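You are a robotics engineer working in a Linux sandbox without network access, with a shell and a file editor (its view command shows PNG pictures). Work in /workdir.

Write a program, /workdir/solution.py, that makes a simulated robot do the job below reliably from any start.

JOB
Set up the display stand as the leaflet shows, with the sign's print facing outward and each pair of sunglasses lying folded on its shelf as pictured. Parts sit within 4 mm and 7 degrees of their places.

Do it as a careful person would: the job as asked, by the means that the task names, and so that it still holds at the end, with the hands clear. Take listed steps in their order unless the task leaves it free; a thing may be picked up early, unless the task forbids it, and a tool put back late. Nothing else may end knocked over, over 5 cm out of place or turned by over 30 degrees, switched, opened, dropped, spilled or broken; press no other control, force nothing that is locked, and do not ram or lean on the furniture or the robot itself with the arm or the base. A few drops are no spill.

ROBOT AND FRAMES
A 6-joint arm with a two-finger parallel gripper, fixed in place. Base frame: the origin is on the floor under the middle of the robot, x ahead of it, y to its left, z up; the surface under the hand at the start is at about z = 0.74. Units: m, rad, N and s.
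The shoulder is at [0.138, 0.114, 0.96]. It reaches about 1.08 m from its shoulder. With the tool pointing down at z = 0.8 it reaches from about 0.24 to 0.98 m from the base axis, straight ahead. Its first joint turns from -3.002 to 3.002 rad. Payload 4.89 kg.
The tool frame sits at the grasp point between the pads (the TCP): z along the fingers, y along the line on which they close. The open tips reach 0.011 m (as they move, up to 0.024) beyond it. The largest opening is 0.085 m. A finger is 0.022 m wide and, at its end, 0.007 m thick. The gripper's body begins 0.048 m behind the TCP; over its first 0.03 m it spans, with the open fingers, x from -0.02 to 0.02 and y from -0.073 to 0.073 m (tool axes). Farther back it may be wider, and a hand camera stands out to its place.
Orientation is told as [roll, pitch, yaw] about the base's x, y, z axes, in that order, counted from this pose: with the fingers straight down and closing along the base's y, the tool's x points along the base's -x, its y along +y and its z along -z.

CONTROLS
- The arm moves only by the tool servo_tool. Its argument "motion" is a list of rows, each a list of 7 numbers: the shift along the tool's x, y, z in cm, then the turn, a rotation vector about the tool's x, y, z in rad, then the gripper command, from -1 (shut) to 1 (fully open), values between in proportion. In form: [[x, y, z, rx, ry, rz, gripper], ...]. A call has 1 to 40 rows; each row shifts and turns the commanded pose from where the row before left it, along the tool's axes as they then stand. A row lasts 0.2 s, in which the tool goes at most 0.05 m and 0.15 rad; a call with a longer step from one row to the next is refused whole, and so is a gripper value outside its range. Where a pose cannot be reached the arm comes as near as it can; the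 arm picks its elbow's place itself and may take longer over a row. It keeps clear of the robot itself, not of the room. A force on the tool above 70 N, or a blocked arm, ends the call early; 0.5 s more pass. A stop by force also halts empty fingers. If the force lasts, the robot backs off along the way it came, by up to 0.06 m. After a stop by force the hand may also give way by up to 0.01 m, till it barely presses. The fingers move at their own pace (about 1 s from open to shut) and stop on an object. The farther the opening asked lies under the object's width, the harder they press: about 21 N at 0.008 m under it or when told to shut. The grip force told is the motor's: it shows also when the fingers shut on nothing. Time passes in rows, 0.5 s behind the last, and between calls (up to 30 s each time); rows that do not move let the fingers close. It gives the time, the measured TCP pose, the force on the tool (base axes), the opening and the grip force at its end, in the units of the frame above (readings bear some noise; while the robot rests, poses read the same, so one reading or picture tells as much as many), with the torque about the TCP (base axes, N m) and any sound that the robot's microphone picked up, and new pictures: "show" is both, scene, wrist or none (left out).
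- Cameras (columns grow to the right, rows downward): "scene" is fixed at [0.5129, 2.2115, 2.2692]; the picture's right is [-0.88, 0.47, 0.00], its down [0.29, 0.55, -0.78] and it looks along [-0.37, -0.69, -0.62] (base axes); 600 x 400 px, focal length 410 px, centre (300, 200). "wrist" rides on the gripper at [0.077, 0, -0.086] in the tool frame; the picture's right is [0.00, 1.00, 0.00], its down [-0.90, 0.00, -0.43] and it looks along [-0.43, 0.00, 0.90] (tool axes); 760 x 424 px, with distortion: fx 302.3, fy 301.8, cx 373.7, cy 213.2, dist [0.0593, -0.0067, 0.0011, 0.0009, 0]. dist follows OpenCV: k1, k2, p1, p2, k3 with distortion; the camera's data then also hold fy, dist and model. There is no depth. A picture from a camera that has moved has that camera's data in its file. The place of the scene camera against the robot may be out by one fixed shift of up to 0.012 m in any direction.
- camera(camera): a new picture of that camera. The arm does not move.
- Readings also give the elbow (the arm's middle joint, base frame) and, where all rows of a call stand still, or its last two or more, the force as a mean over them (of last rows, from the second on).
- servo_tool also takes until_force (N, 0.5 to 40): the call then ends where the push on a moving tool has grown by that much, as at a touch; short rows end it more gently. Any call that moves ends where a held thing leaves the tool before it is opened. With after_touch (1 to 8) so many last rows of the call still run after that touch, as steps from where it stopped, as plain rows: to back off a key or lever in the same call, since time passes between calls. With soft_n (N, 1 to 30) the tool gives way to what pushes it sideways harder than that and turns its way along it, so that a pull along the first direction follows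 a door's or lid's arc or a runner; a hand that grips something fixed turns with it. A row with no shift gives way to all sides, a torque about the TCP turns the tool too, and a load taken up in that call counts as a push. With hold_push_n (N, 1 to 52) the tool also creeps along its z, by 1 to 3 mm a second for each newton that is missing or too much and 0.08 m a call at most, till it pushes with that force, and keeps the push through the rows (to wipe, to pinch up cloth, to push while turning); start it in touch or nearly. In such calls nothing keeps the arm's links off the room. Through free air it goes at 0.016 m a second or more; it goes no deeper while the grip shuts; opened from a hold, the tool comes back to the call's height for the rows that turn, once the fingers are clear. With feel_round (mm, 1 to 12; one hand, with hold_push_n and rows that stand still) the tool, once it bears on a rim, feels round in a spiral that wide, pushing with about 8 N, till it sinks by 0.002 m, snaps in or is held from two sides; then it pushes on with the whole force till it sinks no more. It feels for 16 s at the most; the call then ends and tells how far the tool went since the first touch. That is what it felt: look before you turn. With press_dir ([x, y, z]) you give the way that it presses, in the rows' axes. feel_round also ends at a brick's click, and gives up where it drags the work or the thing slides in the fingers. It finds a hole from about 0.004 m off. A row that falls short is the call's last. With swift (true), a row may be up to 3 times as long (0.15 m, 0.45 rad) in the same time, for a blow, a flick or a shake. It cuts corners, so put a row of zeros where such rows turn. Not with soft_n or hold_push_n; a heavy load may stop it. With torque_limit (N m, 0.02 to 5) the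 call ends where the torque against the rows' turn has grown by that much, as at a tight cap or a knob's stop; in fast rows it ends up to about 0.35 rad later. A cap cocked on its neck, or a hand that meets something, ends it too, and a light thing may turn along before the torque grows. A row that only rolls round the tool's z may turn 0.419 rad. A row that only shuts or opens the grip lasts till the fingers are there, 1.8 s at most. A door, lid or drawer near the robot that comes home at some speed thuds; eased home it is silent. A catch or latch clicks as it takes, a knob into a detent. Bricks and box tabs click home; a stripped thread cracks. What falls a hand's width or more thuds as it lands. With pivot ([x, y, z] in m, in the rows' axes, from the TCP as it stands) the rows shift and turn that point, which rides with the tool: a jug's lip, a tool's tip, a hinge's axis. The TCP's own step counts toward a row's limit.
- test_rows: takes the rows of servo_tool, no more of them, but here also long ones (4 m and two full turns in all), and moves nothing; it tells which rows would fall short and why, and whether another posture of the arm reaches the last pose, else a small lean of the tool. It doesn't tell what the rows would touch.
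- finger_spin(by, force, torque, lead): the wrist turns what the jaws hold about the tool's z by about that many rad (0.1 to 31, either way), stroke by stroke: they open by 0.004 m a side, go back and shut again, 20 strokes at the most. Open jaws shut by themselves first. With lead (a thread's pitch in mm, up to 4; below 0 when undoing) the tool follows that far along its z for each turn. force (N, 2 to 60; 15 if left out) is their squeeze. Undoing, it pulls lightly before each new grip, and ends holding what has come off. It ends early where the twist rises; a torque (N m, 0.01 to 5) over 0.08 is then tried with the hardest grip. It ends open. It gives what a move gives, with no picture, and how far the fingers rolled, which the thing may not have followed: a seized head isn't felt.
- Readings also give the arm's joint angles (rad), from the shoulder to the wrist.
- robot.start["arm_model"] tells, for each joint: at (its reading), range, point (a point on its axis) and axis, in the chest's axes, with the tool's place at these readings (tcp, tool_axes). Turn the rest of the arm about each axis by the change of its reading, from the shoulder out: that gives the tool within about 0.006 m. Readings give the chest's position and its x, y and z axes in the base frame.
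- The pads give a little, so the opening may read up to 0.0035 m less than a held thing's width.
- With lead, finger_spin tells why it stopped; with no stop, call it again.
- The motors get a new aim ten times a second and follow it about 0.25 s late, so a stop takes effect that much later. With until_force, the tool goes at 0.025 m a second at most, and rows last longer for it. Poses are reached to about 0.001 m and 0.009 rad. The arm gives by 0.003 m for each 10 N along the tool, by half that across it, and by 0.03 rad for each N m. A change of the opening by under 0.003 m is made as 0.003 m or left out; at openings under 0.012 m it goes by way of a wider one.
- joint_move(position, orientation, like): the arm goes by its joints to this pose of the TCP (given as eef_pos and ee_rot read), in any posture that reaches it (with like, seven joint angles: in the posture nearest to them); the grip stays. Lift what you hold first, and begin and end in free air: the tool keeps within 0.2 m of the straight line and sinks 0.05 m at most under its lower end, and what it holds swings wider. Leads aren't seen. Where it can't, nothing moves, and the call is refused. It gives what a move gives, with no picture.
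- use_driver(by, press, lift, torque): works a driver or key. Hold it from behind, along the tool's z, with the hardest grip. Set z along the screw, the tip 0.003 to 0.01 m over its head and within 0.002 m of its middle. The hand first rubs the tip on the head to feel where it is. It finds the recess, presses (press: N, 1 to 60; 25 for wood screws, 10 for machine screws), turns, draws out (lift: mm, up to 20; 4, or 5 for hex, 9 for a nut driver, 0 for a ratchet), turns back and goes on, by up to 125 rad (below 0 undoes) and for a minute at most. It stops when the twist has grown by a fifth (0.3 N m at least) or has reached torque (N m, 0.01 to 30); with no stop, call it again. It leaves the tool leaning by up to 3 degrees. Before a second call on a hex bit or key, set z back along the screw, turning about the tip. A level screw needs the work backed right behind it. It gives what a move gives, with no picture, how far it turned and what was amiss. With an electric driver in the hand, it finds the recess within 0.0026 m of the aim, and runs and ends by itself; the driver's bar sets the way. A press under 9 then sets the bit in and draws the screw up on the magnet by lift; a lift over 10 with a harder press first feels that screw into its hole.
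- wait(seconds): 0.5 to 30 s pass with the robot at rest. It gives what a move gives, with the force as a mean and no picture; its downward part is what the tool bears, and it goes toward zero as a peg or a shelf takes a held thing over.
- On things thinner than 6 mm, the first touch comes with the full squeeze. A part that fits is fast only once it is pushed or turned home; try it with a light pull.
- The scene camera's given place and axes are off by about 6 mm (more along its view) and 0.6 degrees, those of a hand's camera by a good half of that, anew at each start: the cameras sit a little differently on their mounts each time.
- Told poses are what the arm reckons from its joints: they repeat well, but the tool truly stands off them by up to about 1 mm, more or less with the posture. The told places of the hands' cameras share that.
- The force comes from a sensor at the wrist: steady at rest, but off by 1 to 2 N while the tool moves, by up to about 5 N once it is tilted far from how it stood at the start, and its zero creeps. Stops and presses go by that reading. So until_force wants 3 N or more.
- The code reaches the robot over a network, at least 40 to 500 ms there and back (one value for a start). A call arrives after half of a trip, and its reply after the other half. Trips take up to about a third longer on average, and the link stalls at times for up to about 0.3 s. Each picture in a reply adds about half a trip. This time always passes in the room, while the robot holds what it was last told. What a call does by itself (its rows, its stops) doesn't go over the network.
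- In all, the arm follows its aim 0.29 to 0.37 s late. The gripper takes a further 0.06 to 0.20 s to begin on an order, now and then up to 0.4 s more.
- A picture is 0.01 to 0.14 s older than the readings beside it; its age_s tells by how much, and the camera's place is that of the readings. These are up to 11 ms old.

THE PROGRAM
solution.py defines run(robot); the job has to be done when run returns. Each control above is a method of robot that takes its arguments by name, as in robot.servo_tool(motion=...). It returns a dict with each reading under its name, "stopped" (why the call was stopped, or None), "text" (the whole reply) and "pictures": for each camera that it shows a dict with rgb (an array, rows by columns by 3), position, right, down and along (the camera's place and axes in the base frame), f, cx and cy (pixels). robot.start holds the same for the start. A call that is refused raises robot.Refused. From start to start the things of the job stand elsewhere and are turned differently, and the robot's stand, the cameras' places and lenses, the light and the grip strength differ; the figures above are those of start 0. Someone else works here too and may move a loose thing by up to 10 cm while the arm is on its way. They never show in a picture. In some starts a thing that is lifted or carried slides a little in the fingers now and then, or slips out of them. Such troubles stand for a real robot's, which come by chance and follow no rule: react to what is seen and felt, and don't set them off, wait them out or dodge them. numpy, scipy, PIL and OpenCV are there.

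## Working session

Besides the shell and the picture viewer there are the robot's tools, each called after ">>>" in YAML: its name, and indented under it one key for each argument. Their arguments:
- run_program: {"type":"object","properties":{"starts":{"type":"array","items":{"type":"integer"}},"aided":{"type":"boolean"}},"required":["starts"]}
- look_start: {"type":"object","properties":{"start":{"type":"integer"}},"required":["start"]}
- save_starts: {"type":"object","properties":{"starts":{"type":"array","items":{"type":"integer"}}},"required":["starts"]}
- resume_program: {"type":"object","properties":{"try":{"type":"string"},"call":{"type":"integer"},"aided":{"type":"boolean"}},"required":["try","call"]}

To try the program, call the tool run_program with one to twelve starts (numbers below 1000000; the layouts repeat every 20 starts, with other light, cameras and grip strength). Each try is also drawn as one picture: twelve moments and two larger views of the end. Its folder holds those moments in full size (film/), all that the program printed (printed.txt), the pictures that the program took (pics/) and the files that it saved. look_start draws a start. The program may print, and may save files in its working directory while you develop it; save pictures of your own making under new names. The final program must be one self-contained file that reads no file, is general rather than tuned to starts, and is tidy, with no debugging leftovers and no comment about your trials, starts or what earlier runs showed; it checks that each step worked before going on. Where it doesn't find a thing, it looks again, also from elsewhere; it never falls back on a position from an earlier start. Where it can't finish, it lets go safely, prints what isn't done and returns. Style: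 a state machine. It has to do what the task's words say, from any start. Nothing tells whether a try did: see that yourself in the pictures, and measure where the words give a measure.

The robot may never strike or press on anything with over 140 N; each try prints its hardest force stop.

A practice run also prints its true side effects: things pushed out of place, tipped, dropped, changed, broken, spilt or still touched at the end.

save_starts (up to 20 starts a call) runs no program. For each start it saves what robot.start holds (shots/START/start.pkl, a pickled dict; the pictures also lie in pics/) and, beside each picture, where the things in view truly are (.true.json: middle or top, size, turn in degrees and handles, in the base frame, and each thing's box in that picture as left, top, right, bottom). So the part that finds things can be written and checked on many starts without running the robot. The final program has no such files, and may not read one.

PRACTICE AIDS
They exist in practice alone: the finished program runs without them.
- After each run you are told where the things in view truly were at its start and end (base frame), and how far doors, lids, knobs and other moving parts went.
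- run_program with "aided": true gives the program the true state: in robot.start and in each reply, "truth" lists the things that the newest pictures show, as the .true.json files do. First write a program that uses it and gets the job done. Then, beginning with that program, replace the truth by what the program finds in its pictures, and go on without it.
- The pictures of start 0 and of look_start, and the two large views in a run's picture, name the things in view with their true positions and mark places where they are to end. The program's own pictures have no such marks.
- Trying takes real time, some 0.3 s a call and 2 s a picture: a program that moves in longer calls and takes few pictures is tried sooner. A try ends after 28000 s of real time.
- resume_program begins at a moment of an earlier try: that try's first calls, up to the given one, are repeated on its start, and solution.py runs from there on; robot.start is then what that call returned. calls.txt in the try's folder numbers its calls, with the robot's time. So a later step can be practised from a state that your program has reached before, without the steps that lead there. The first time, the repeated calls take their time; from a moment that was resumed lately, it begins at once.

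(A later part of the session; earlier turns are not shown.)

View /workdir/dev/a.png

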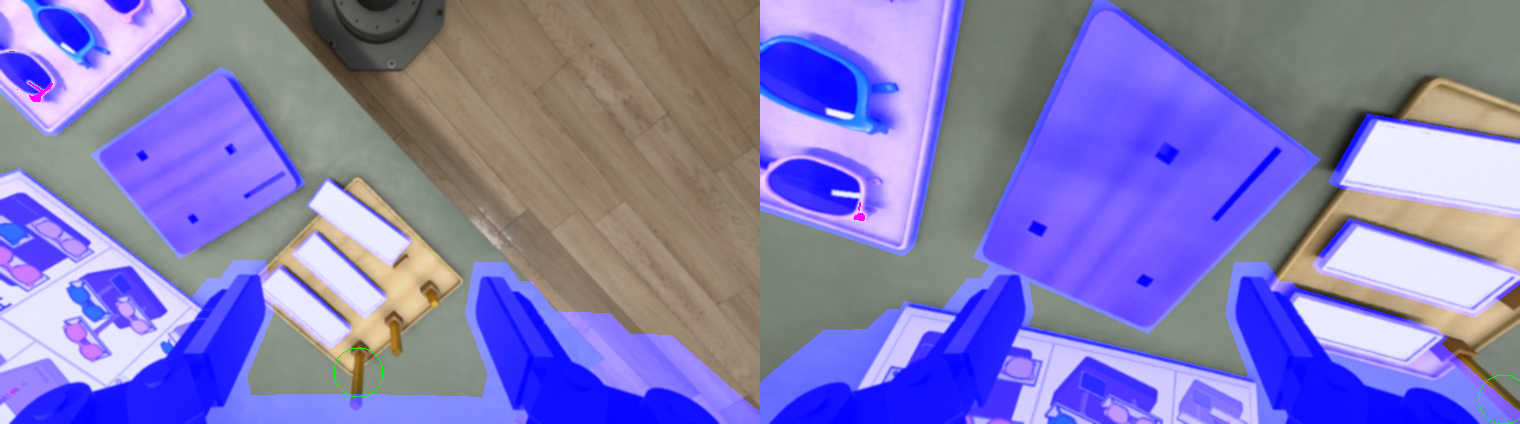

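```bash
cd /workdir && wc -l src/* && cat dev/build.sh dev/ed.py
```

```text
  160 src/a_geometry.py
  395 src/b_vision.py
  435 src/c_models.py
  137 src/d_arm.py
  698 src/e_job.py
 1825 total
#!/bin/sh
# usage: build.sh [extra dev file]
cd /workdir
python3 - "$@" <<'P'
import glob,sys
txt='\n\n'.join(open(f).read().rstrip('\n')+'\n' for f in sorted(glob.glob('src/*.py')))
open('dev/sol.py','w').write(txt)
open('solution.py','w').write(txt+''.join('\n\n'+open(f).read() for f in sys.argv[1:]))
P
def sub(p,a,b):
    s=open(p).read(); assert a in s,(p,a); open(p,'w').write(s.replace(a,b))
def cut(p,a,b,new):
    s=open(p).read(); i=s.index(a); j=s.index(b,i) if b else len(s); open(p,'w').write(s[:i]+new+s[j:])
G,V,M,A,J=['/workdir/src/'+n for n in('a_geometry.py','b_vision.py','c_models.py','d_arm.py','e_job.py')]
```

```bash
cd /workdir && cat src/a_geometry.py src/b_vision.py
```

```text
"""Sets up the sunglasses display stand as its leaflet shows."""
import cv2
import numpy as np
from scipy.optimize import least_squares
from scipy.spatial import ConvexHull
from scipy.spatial.transform import Rotation

MM = 0.001
DEG = np.pi / 180
UP = np.array([0.0, 0.0, 1.0])


# ---------------------------------------------------------------- geometry

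def turn(x=0.0, y=0.0, z=0.0):
    """Rotation matrix of a rotation vector."""
    return Rotation.from_rotvec([x, y, z]).as_matrix()


def rotvec(rot):
    return Rotation.from_matrix(rot).as_rotvec()


def frame(pos=(0, 0, 0), rot=None):
    pose = np.eye(4)
    pose[:3, 3] = pos
    if rot is not None:
        pose[:3, :3] = rot
    return pose


def inverse(pose):
    return frame(-pose[:3, :3].T @ pose[:3, 3], pose[:3, :3].T)


def carry(pose, points):
    """Points of a frame, seen from outside it."""
    return np.asarray(points, float) @ pose[:3, :3].T + pose[:3, 3]


def shifted(pose, by):
    return frame(pose[:3, 3] + by, pose[:3, :3])


def swung(pose, point, spin):
    """A pose turned about a point by a rotation vector."""
    return frame(point, turn(*spin)) @ frame(-point) @ pose


def wrap(angle):
    return (angle + np.pi) % (2 * np.pi) - np.pi


def unit(vectors):
    return vectors / np.maximum(np.linalg.norm(vectors, axis=-1, keepdims=True), 1e-12)


def heading(vector):
    return np.arctan2(vector[1], vector[0])


def slant(pose):
    """The angle by which a frame's z leans from the vertical."""
    return np.arccos(np.clip(pose[2, 2], -1, 1))


def gap(a, b):
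    """Distance and angle between two poses."""
    return np.linalg.norm(a[:3, 3] - b[:3, 3]), np.linalg.norm(rotvec(a[:3, :3].T @ b[:3, :3]))


def ramp(values, low, high):
    return np.clip((values - low) / (high - low), 0, 1)


class Box:
    """A block between two corners, given in the axes of a pose."""

    def __init__(self, low, high, pose=None):
        self.low, self.high = np.minimum(low, high).astype(float), np.maximum(low, high).astype(float)
        self.pose = np.eye(4) if pose is None else pose

    def at(self, pose):
        return Box(self.low, self.high, pose @ self.pose)

    def grown(self, by):
        return Box(self.low - by, self.high + by, self.pose)

    def corners(self):
        picks = np.array([[i & 1, i >> 1 & 1, i >> 2] for i in range(8)])
        return carry(self.pose, self.low + picks * (self.high - self.low))

    def column(self):
        """The upright block that holds this one and all that lies under it."""
        longest = np.argmax((self.high - self.low) * np.linalg.norm(self.pose[:2, :3], axis=0))
        level = frame(rot=turn(z=heading(self.pose[:, longest])))
        corners = carry(inverse(level), self.corners())
        return Box(corners.min(0) * [1, 1, 0], corners.max(0), level)

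    def skin(self, step):
        """Points on the faces."""
        counts = np.ceil((self.high - self.low) / step).astype(int) + 1
        index = np.indices(counts).reshape(3, -1).T
        index = index[((index == 0) | (index == counts - 1)).any(1)]
        return carry(self.pose, self.low + index / (counts - 1) * (self.high - self.low))

    def distance(self, points):
        """Distance of points from the block, below zero inside it."""
        local = carry(inverse(self.pose), points)
        out = np.maximum(self.low - local, local - self.high)
        return np.linalg.norm(np.maximum(out, 0), axis=-1) + np.minimum(out.max(-1), 0)

    def hides(self, eye, points):
        """Whether the block stands between the eye and each point."""
        back = inverse(self.pose)
        start = carry(back, eye)
        way = carry(back, points) - start
        way[np.abs(way) < 1e-9] = 1e-9
        a, b = (self.low - start) / way, (self.high - start) / way
        enter, leave = np.minimum(a, b).max(-1), np.maximum(a, b).min(-1)
        return (enter < leave) & (enter < 1) & (leave > 0)


def block(x, y, z):
    """A box from its three spans in millimetres."""
    low, high = np.array([x, y, z], float).T * MM
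    return Box(low, high)


# ---------------------------------------------------------------- the hand

MAX_OPENING = 0.085
FINGERS_DOWN = np.diag([-1.0, 1.0, -1.0])
CAMERA_MOUNT = frame([0.0768, 0, -0.086], turn(y=-25.43 * DEG) @ turn(z=np.pi / 2))


def tool_pose(reply):
    return frame(reply["eef_pos"], Rotation.from_euler("xyz", reply["ee_rot"]).as_matrix() @ FINGERS_DOWN)


def tip_reach(opening):
    """How far the fingertips stand beyond the tool's frame; the fingers swing on links."""
    return np.sqrt(0.05715 ** 2 - (opening / 2 - 0.0054) ** 2) - 0.0325


def finger_boxes(opening):
    """Pads, finger backs and links, in the tool's frame."""
    tip, pad = tip_reach(opening) / MM, opening / 2 / MM
    boxes = []
    for side in (1, -1):
        boxes += [block((-11, 11), (side * pad, side * (pad + 8)), (tip - 38, tip)),
                  block((-8, 8), (side * pad, side * (pad + 15)), (tip - 38, tip - 7)),
                  block((-15, 15), (side * (pad + 1), side * (pad + 24)), (tip - 52, tip - 30)),
                  block((-20, 20), (side * max(pad - 8, 3), side * max(pad + 28, 48)), (-48, tip - 42)),
                  block((-20, 20), (0, side * (56 + 0.4 * pad)), (-70, -48))]
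    return boxes


BODY_BOXES = [block((-20, 20), (-73, 73), (-100, -70)), block((-42, 42), (-46, 46), (-150, -78)),
              block((40, 105), (-50, 50), (-135, -70)), block((-50, 50), (-50, 50), (-280, -150))]
# ---------------------------------------------------------------- pictures

class Camera:
    """What is learnt about the hand's camera: its seat on the hand and its colour cast."""

    def __init__(self):
        self.mount = CAMERA_MOUNT
        self.cast = np.zeros(2)
        self.level = 135.0

    def balance(self, views):
        """Takes the table top, the commonest near-grey that is not warm, as neutral."""
        tint = np.concatenate([view.tint()[::4, ::4][view.img[::4, ::4].min(2) > 60] for view in views])
        counts, edges = np.histogramdd(tint, bins=40, range=[(-0.3, 0.1), (-0.25, 0.2)])
        peak = np.unravel_index(cv2.GaussianBlur(counts, (0, 0), 1.5).argmax(), counts.shape)
        self.cast = np.array([(edge[i] + edge[i + 1]) / 2 for edge, i in zip(edges, peak)])
        for view in views:
            view.cues.clear()


def yellowness(img):
    """Near 0.8 on brass in any light, and the glints: small white or pale yellow patches next to brass."""
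    red, green, blue = np.moveaxis(img, 2, 0)
    warm = 0.7 * red + 0.3 * green
    share = (warm - blue) / (warm + 12)
    beside, glints = cv2.dilate(share, np.ones((5, 5))) > 0.62, np.zeros_like(share)
    for glare in (green > 215, (green > 140) & (green > 0.91 * red) & (blue < 0.75 * green)):
        _, labels, stats, _ = cv2.connectedComponentsWithStats(glare.astype(np.uint8))
        on_brass = np.bincount(labels[beside], minlength=len(stats)) > 2
        glints[(on_brass & (stats[:, cv2.CC_STAT_AREA] < 1500))[labels]] = 1
    glints = np.minimum(1.6 * cv2.GaussianBlur(glints, (0, 0), 0.8), 1)
    return share + np.maximum(0.75 - share, 0) * glints, glints


class View:
    """A picture of the hand's camera with the pose that it was taken from."""

    def __init__(self, camera, reply, load=()):
        picture = reply["pictures"]["wrist"]
        self.camera = camera
        self.tool = tool_pose(reply)
        img = cv2.GaussianBlur(np.asarray(picture["rgb"], np.float32), (0, 0), 0.7)
        yellow, self.glints = yellowness(img)
        self.layers = np.dstack([img, 160 * yellow])
        self.img = self.layers[..., :3]
        self.focal = np.array([picture["f"], picture.get("fy", picture["f"])])
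        self.centre = np.array([picture["cx"], picture["cy"]])
        self.dist = np.array(picture.get("dist", np.zeros(5)), float)
        self.size = np.array(self.img.shape[1::-1])
        self.opening = min(reply["grip_width"], MAX_OPENING)
        self.hand = [box.at(self.tool) for box in finger_boxes(self.opening)]
        self.load = [box.at(self.tool) for box in load]
        self.cues = {}

    @property
    def eye(self):
        return carry(self.tool, self.camera.mount[:3, 3])

    def project(self, points, mount=None):
        local = carry(inverse(self.tool @ (self.camera.mount if mount is None else mount)), points)
        depth = np.maximum(local[..., 2], 1e-3)
        x, y = np.clip(local[..., 0] / depth, -2, 2), np.clip(local[..., 1] / depth, -2, 2)
        k1, k2, p1, p2, k3 = self.dist
        r2 = x * x + y * y
        gain = 1 + r2 * (k1 + r2 * (k2 + r2 * k3))
        bent = [x * gain + 2 * p1 * x * y + p2 * (r2 + 2 * x * x), y * gain + p1 * (r2 + 2 * y * y) + 2 * p2 * x * y]
        return np.stack(bent, -1) * self.focal + self.centre

    def sees(self, points, blocks=()):
        """Whether each point lies in the picture and behind neither the hand nor one of the blocks."""
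        pixels = self.project(points)
        seen = ((pixels > 4) & (pixels < self.size - 5)).all(-1)
        for box in [box.grown(0.7 * MM) for box in self.hand] + list(blocks):
            seen &= ~box.hides(self.eye, points)
        return seen

    @staticmethod
    def sample(image, pixels):
        return cv2.remap(image, pixels.astype(np.float32, copy=False), None, cv2.INTER_LINEAR)

    def tint(self):
        logs = np.log(self.img + 6)
        return logs[..., [0, 2]] - logs[..., 1:2]

    def cover(self, boxes):
        """For each pixel, the height up to which it is accounted for by the hand or by one of (height, box)."""
        heights = np.zeros(self.img.shape[:2], np.float32)
        for height, box in sorted(boxes, key=lambda pair: pair[0]) + [(2, box) for box in self.hand + self.load]:
            pixels = self.project(box.grown(2 * MM).skin(0.015))
            pixels = pixels[(np.abs(pixels - self.centre) < 2 * self.focal).all(1)]
            if len(pixels):
                cv2.fillConvexPoly(heights, cv2.convexHull(pixels.astype(np.int32)), float(height))
        return heights

    def cue(self, name):
        """How much each pixel looks like the named stuff, from 0 to 1; "not ..." gives the rest."""
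        if name.startswith("not "):
            return 1 - self.cue(name[4:])
        if not self.cues:
            self._find_cues()
        return self.cues[name]

    def _find_cues(self):
        red, blue = np.moveaxis(self.tint() - self.camera.cast, 2, 0)
        grey = self.img.mean(2)
        table = (np.abs(red) < 0.04) & (np.abs(blue) < 0.06) & (grey > 60) & (grey < 200)
        level = np.percentile(grey[table], 70) if table.mean() > 0.03 else self.camera.level
        light, brightest = grey / level, self.img.max(2) / level
        cues = {
            "dark": ramp(brightest, 0.62, 0.42),
            "black": ramp(cv2.erode(brightest, np.ones((4, 4), np.uint8)), 0.75, 0.5),
            "white": ramp(light, 1.12, 1.28) * ramp(red - blue, 0.23, 0.15),
            "walnut": ramp(red, 0.12, 0.2) * ramp(light, 1.25, 1.05) * ramp(blue, -0.8, -0.6),
            "yellow": np.maximum(ramp(blue, -0.55, -0.85) * ramp(red, 0.0, 0.1), self.glints),
            "pink": ramp(red, 0.2, 0.32) * ramp(blue + 0.2 * red, 0.05, 0.15) * ramp(brightest, 0.6, 0.8),
            "teal": ramp(red, -0.2, -0.45),
            "print": ramp(cv2.morphologyEx(np.log(grey + 10), cv2.MORPH_TOPHAT, np.ones((9, 9), np.uint8)), 0.1, 0.4),
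        }
        cues["table"] = ramp(np.hypot(1.6 * red, blue), 0.12, 0.07) * ramp(grey, 35, 55) * (1 - cues["white"])
        self.cues = {name: cue.astype(np.float32) for name, cue in cues.items()}


# ---------------------------------------------------------------- fitting outlines

ANY, BRIGHTER, DARKER, YELLOWER = (0, 0, 0, 0), (1, 1, 1, 0), (-1, -1, -1, 0), (0, 0, 0, 1)


class Edges:
    """Points on a thing's edges, each with the edge's way, the two faces that meet there and its shade.

    The shade is the red, green, blue and yellowness by which the thing differs from what lies beyond the edge.
    An outline edge counts only where the thing ends against the background, any other while its first face shows.
    """

    FIELDS = ("points", "ways", "faces", "others", "shades", "outline")

    def __init__(self, points, ways, faces, others, shades=ANY, outline=False):
        self.points = np.asarray(points, float)
        self.ways, self.faces, self.others, self.shades = (
            np.broadcast_to(unit(np.asarray(v, float)), (len(points), np.shape(v)[-1]))
            for v in (ways, faces, others, shades))
        self.outline = np.broadcast_to(outline, len(self.points))

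    def __add__(self, other):
        return Edges(*(np.concatenate([getattr(self, f), getattr(other, f)]) for f in self.FIELDS))

    def at(self, pose):
        turned = (vectors @ pose[:3, :3].T for vectors in (self.ways, self.faces, self.others))
        return Edges(carry(pose, self.points), *turned, self.shades, self.outline)

    def only(self, keep):
        return Edges(*(getattr(self, f)[keep] for f in self.FIELDS))


class Trace:
    """The contrast that one view shows across each visible edge point of a posed thing.

    Offsets count in pixels, or close up in the grain of the models.
    """

    STEP = 0.5
    GRAIN = 0.5 * MM

    def __init__(self, view, edges, pose, blocks, reach):
        rot = pose[:3, :3]
        points = carry(pose, edges.points)
        sight = unit(view.eye - points)
        first, second = ((sight * (normals @ rot.T)).sum(1) for normals in (edges.faces, edges.others))
        keep = np.where(edges.outline, first * second < 0, first > 0.1)
        keep &= np.abs((sight * (edges.ways @ rot.T)).sum(1)) < 0.985
        self.in_front = int(keep.sum())
        keep[keep] = view.sees(points[keep], blocks)
        self.view, self.edges, self.points = view, edges.only(keep), points[keep]
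        self.count = len(self.points)
        if not self.count:
            return
        self.pixels = view.project(self.points)
        along = unit(view.project(self.points + self.edges.ways @ rot.T * 1e-4) - self.pixels)
        outward = np.where(self.edges.outline[:, None], self.edges.faces + self.edges.others, self.edges.others)
        outward = view.project(self.points + outward @ rot.T * 1e-4) - self.pixels
        self.across = along[:, ::-1] * [1, -1]
        self.across *= np.where((self.across * outward).sum(1) < 0, -1, 1)[:, None]
        self.scale = np.maximum(1, self.GRAIN * view.focal[0] / np.linalg.norm(self.points - view.eye, axis=1))
        self._read(along, reach)

    def _read(self, along, reach):
        steps = np.arange(-reach - 1, reach + 1.01, self.STEP)
        line = self.pixels[:, None] + steps[:, None] * (self.across * self.scale[:, None])[:, None]
        colour = np.mean([self.view.sample(self.view.layers, line + k * along[:, None]) for k in (-1.5, 0, 1.5)], 0)
        drop = colour[:, :-2] - colour[:, 2:]
        shades = self.edges.shades[:, None]
        size = np.where(shades.any(2), np.maximum((drop * shades).sum(2), 0), np.linalg.norm(drop[..., :3], axis=2))
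        size /= np.sqrt(3)
        strongest = cv2.dilate(size, np.ones((1, 13), np.uint8))
        self.steps = steps[1:-1]
        before, after = np.roll(size, 1, 1), np.roll(size, -1, 1)
        peaks = (size > before) & (size >= after)
        peaks[:, [0, -1]] = False
        self.peak_weight = ramp(size, 1.5, 9) * (size / (strongest + 1e-6)) ** 2 * peaks
        self.peak_rank = self.peak_weight * (0.7 + 0.3 * ramp(size, 9, 30))
        self.peak_at = self.steps + self.STEP * peaks * (after - before) / (2 * (2 * size - before - after) + 1e-9)

    def offsets(self, points, mount=None):
        """How far across the edges these points show from the traced ones."""
        return ((self.view.project(points, mount) - self.pixels) * self.across).sum(1) / self.scale

    def slopes(self, moves):
        return np.stack([self.offsets(self.points + move * 1e-4) for move in moves], 1) / 1e-4

    def match(self, expected, width):
        """The offset of the likeliest edge near each expected offset, and how far to trust it."""
        odds = self.peak_weight * np.exp(-0.5 * ((self.peak_at - expected[:, None]) / width) ** 2)
        total = odds.sum(1)
        return (odds * self.peak_at).sum(1) / (total + 1e-9), total / (total + 0.25)

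    def hits(self):
        return (self.peak_weight * (np.abs(self.peak_at) < 1.2)).max(1) > 0.3


class Fit:
    """A pose with the share of its edges that the views confirm, all and the last alone, and the share they show."""

    def __init__(self, pose, quality=0.0, latest=0.0, shown=0.0):
        self.pose, self.quality, self.latest, self.shown = pose, quality, latest, shown


def best_shift(traces, slopes, rng):
    """Searches the moves, in units of their leeway, for the one that lays most edges on peaks of contrast."""
    peaks = np.concatenate([trace.peak_rank for trace in traces]).astype(np.float32)
    steps, rows = traces[0].steps, np.arange(len(peaks))
    mean, spread = np.zeros(slopes.shape[1]), np.eye(slopes.shape[1])
    for blur in (5, 4, 3, 2, 1.5):
        smooth = np.max([np.roll(peaks, k, 1) * np.float32(np.exp(-0.5 * (k / blur) ** 2)) for k in range(-10, 11)], 0)
        tries = rng.multivariate_normal(mean, spread, 500)
        tries[0] = mean
        index = np.clip(np.rint((tries @ slopes.T - steps[0]) / Trace.STEP), 0, len(steps) - 1).astype(int)
        scores = smooth[rows, index].mean(1) * np.exp(-0.015 * (tries ** 2).sum(1))
        elite = tries[np.argsort(-scores)[:20]]
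        mean = elite[:5].mean(0)
        spread = np.atleast_2d(np.cov(elite.T)) * 1.5 + 1e-4 * np.eye(len(mean))
    return mean


def fit_pose(edges, pose, views, leeway, blocks=(), own=(), axes=np.eye(3), about=None, held=False):
    """Moves a pose onto the pictures' edges.

    The leeway is three shifts (mm) and three turns (degrees) in the given axes. Blocks stand in the room and may
    hide edges; so may the thing's own boxes, which move with it, and the hand's load, unless the thing is held.
    """
    leeway = np.array(leeway) * np.repeat([MM, DEG], 3)
    free = np.nonzero(leeway)[0]
    about = pose[:3, 3] if about is None else about

    def posed(state):
        step = np.zeros(6)
        step[free] = state * leeway[free]
        return shifted(swung(pose, about, axes @ step[3:]), axes @ step[:3])

    def read(state, reach):
        """The traces, how they shift with each free move, and the share of the edges that the best view shows."""
        now = posed(state)
        hiding = [*blocks, *(box.at(now) for box in own)]
        traces = [Trace(view, edges, now, hiding + ([] if held else view.load), reach) for view in views]
        shown = max(trace.count / max(trace.in_front, 1) for trace in traces)
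        traces = [trace for trace in traces if trace.count]
        slopes = [trace.slopes([axes[:, i] if i < 3 else np.cross(axes[:, i - 3], trace.points - about)
                                for i in free]) * leeway[free] for trace in traces]
        return traces if sum(trace.count for trace in traces) >= 12 else [], slopes, shown

    def settle(state):
        for widths, reach in (((2, 1.5, 1, 1), 8), ((1, 0.8, 0.7, 0.7), 5), ((), 5)):
            traces, slopes, shown = read(state, reach)
            if not traces:
                return Fit(pose)
            every, step = np.concatenate(slopes), np.zeros(len(free))
            for width in widths:
                found, trust = np.concatenate([trace.match(s @ step, width) for trace, s in zip(traces, slopes)], 1)
                weighted = every.T * trust * min(1, 40 / len(every))
                stiffness = weighted @ every / 0.25 + np.eye(len(free))
                step = np.linalg.solve(stiffness, weighted @ found / 0.25 - state)
            state = state + step
        hits = [trace.hits() for trace in traces]
        return Fit(posed(state), np.concatenate(hits).mean(), hits[-1].mean() * (traces[-1].view is views[-1]), shown)

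    start = np.zeros(len(free))
    traces, slopes, _ = read(start, 30)
    if not traces:
        return Fit(pose)
    near, far = settle(start), settle(best_shift(traces, np.concatenate(slopes), np.random.default_rng(0)))
    return far if far.quality > near.quality else near


def calibrate(camera, edges, views, poses):
    """Finds the camera's seat from views of one level thing, each with its own fit; gives the thing's Fit."""
    start, first = camera.mount, frame(poses[-1][:3, 3], turn(z=heading(poses[-1][:, 0])))
    state = np.zeros(10)
    doubt = np.repeat([8 * MM, 0.8 * DEG], 3)

    def unpack(x):
        return start @ frame(x[:3], turn(*x[3:6])), frame(first[:3, 3] + x[6:9], turn(z=x[9]) @ first[:3, :3])

    for width in (1.5, 1.5, 1, 0.7):
        traces = [trace for trace in (Trace(v, edges, p, (), 6) for v, p in zip(views, poses)) if trace.count]
        matches = [trace.match(np.zeros(trace.count), width) for trace in traces]

        def misses(x):
            mount, pose = unpack(x)
            return np.concatenate([x[:6] / doubt] + [
                np.sqrt(trust) * (trace.offsets(carry(pose, trace.edges.points), mount) - found)
                for trace, (found, trust) in zip(traces, matches)])

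        state = least_squares(misses, state, x_scale=1e-3, loss="soft_l1").x
        camera.mount, pose = unpack(state)
        poses = [pose] * len(views)
    traces = [Trace(view, edges, pose, (), 5) for view in views]
    return Fit(pose, min(trace.hits().mean() for trace in traces if trace.count))


# ---------------------------------------------------------------- searching for things

class Chart:
    """A patch of the room seen from above: the views' cues, laid onto level planes."""

    def __init__(self, views, middle, radius, cell):
        self.views, self.middle, self.radius, self.cell = views, middle, radius, cell
        self.pad = int(0.25 / cell)
        self.size = 2 * int(radius / cell) + 1
        steps = (np.arange(self.size + 2 * self.pad) - self.size // 2 - self.pad) * cell
        self.xs, self.ys = middle[0] + steps, middle[1] + steps
        self.index = np.stack(np.meshgrid(*[np.arange(len(steps)) / 4] * 2), -1).astype(np.float32)
        self.ignore(())

    def covers(self, pose, margin=0.0):
        return np.abs(pose[:2, 3] - self.middle[:2]).max() < self.radius + margin

    def ignore(self, boxes):
        """Leaves out the pixels that boxes account for, each of (height, box) on the planes under its height."""
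        self.hidden = [view.cover(boxes) for view in self.views]
        self.layers = {}

    def blend(self, cue, pixels, heights):
        """The mean cue at some points, given by their pixels in each view; 0.4 where no view shows them."""
        total, seen = 0.2, 0.5
        for view, hidden, where in zip(self.views, self.hidden, pixels):
            free = View.sample(2 - hidden, where) > 2 - heights - 4 * MM
            total, seen = total + View.sample(view.cue(cue), where) * free, seen + free
        return np.float32(total / seen)

    def layer(self, cue, level):
        """The cue on the plane at so many cells' height."""
        if (cue, level) not in self.layers:
            x, y = np.meshgrid(self.xs[::4], self.ys[::4], indexing="ij")
            plane = np.stack([x, y, np.full_like(x, level * self.cell)], -1)
            pixels = (View.sample(view.project(plane).astype(np.float32), self.index) for view in self.views)
            self.layers[cue, level] = self.blend(cue, pixels, level * self.cell)
        return self.layers[cue, level]

    def rate(self, marks, pose):
        """How well a thing in this pose suits the cues."""
        posed = [(cue, carry(pose, points)[None]) for cue, points in marks]
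        rates = [self.blend(cue, [view.project(points) for view in self.views], points[..., 2]) for cue, points in posed]
        return np.prod([rate.mean() for rate in rates]) ** (1 / len(marks))

    def clearings(self, height):
        """Places on the bare table, and how far it is bare round each."""
        bare = self.layer("table", round(height / self.cell)) > 0.65
        room = cv2.distanceTransform(bare.astype(np.uint8), cv2.DIST_L2, 5)[::4, ::4] * self.cell
        i, j = np.nonzero(room)
        return np.stack([self.xs[4 * i], self.ys[4 * j], np.full(len(i), height)], 1), room[i, j]

    def score(self, marks, pose):
        """For each cell, how well a thing of this height and turn would suit the cues there."""
        result = np.ones((self.size, self.size), np.float32)
        for cue, points in marks:
            total = np.zeros_like(result)
            spots = carry(pose, points) / self.cell
            for (i, j), level in zip(np.rint(spots[:, :2]).astype(int) + self.pad, np.rint(spots[:, 2] / 2) * 2):
                total += self.layer(cue, level)[i:i + self.size, j:j + self.size]
            result *= total / len(points)
        return result ** (1 / len(marks))

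    def search(self, marks, rests, count):
        """The best few places for a thing that lies in one of the given rests: [(score, pose)]."""
        best, which = np.zeros((self.size, self.size), np.float32), np.zeros((self.size, self.size), int)
        for number, rest in enumerate(rests):
            score = self.score(marks, rest)
            which[score > best] = number
            best = np.maximum(best, score)
        found, apart = [], int(0.015 / self.cell)
        for _ in range(count):
            i, j = np.unravel_index(best.argmax(), best.shape)
            place = [self.xs[i + self.pad], self.ys[j + self.pad], 0]
            found.append((float(best[i, j]), shifted(rests[which[i, j]], place)))
            best[max(i - apart, 0):i + apart + 1, max(j - apart, 0):j + apart + 1] = 0
        return found
```

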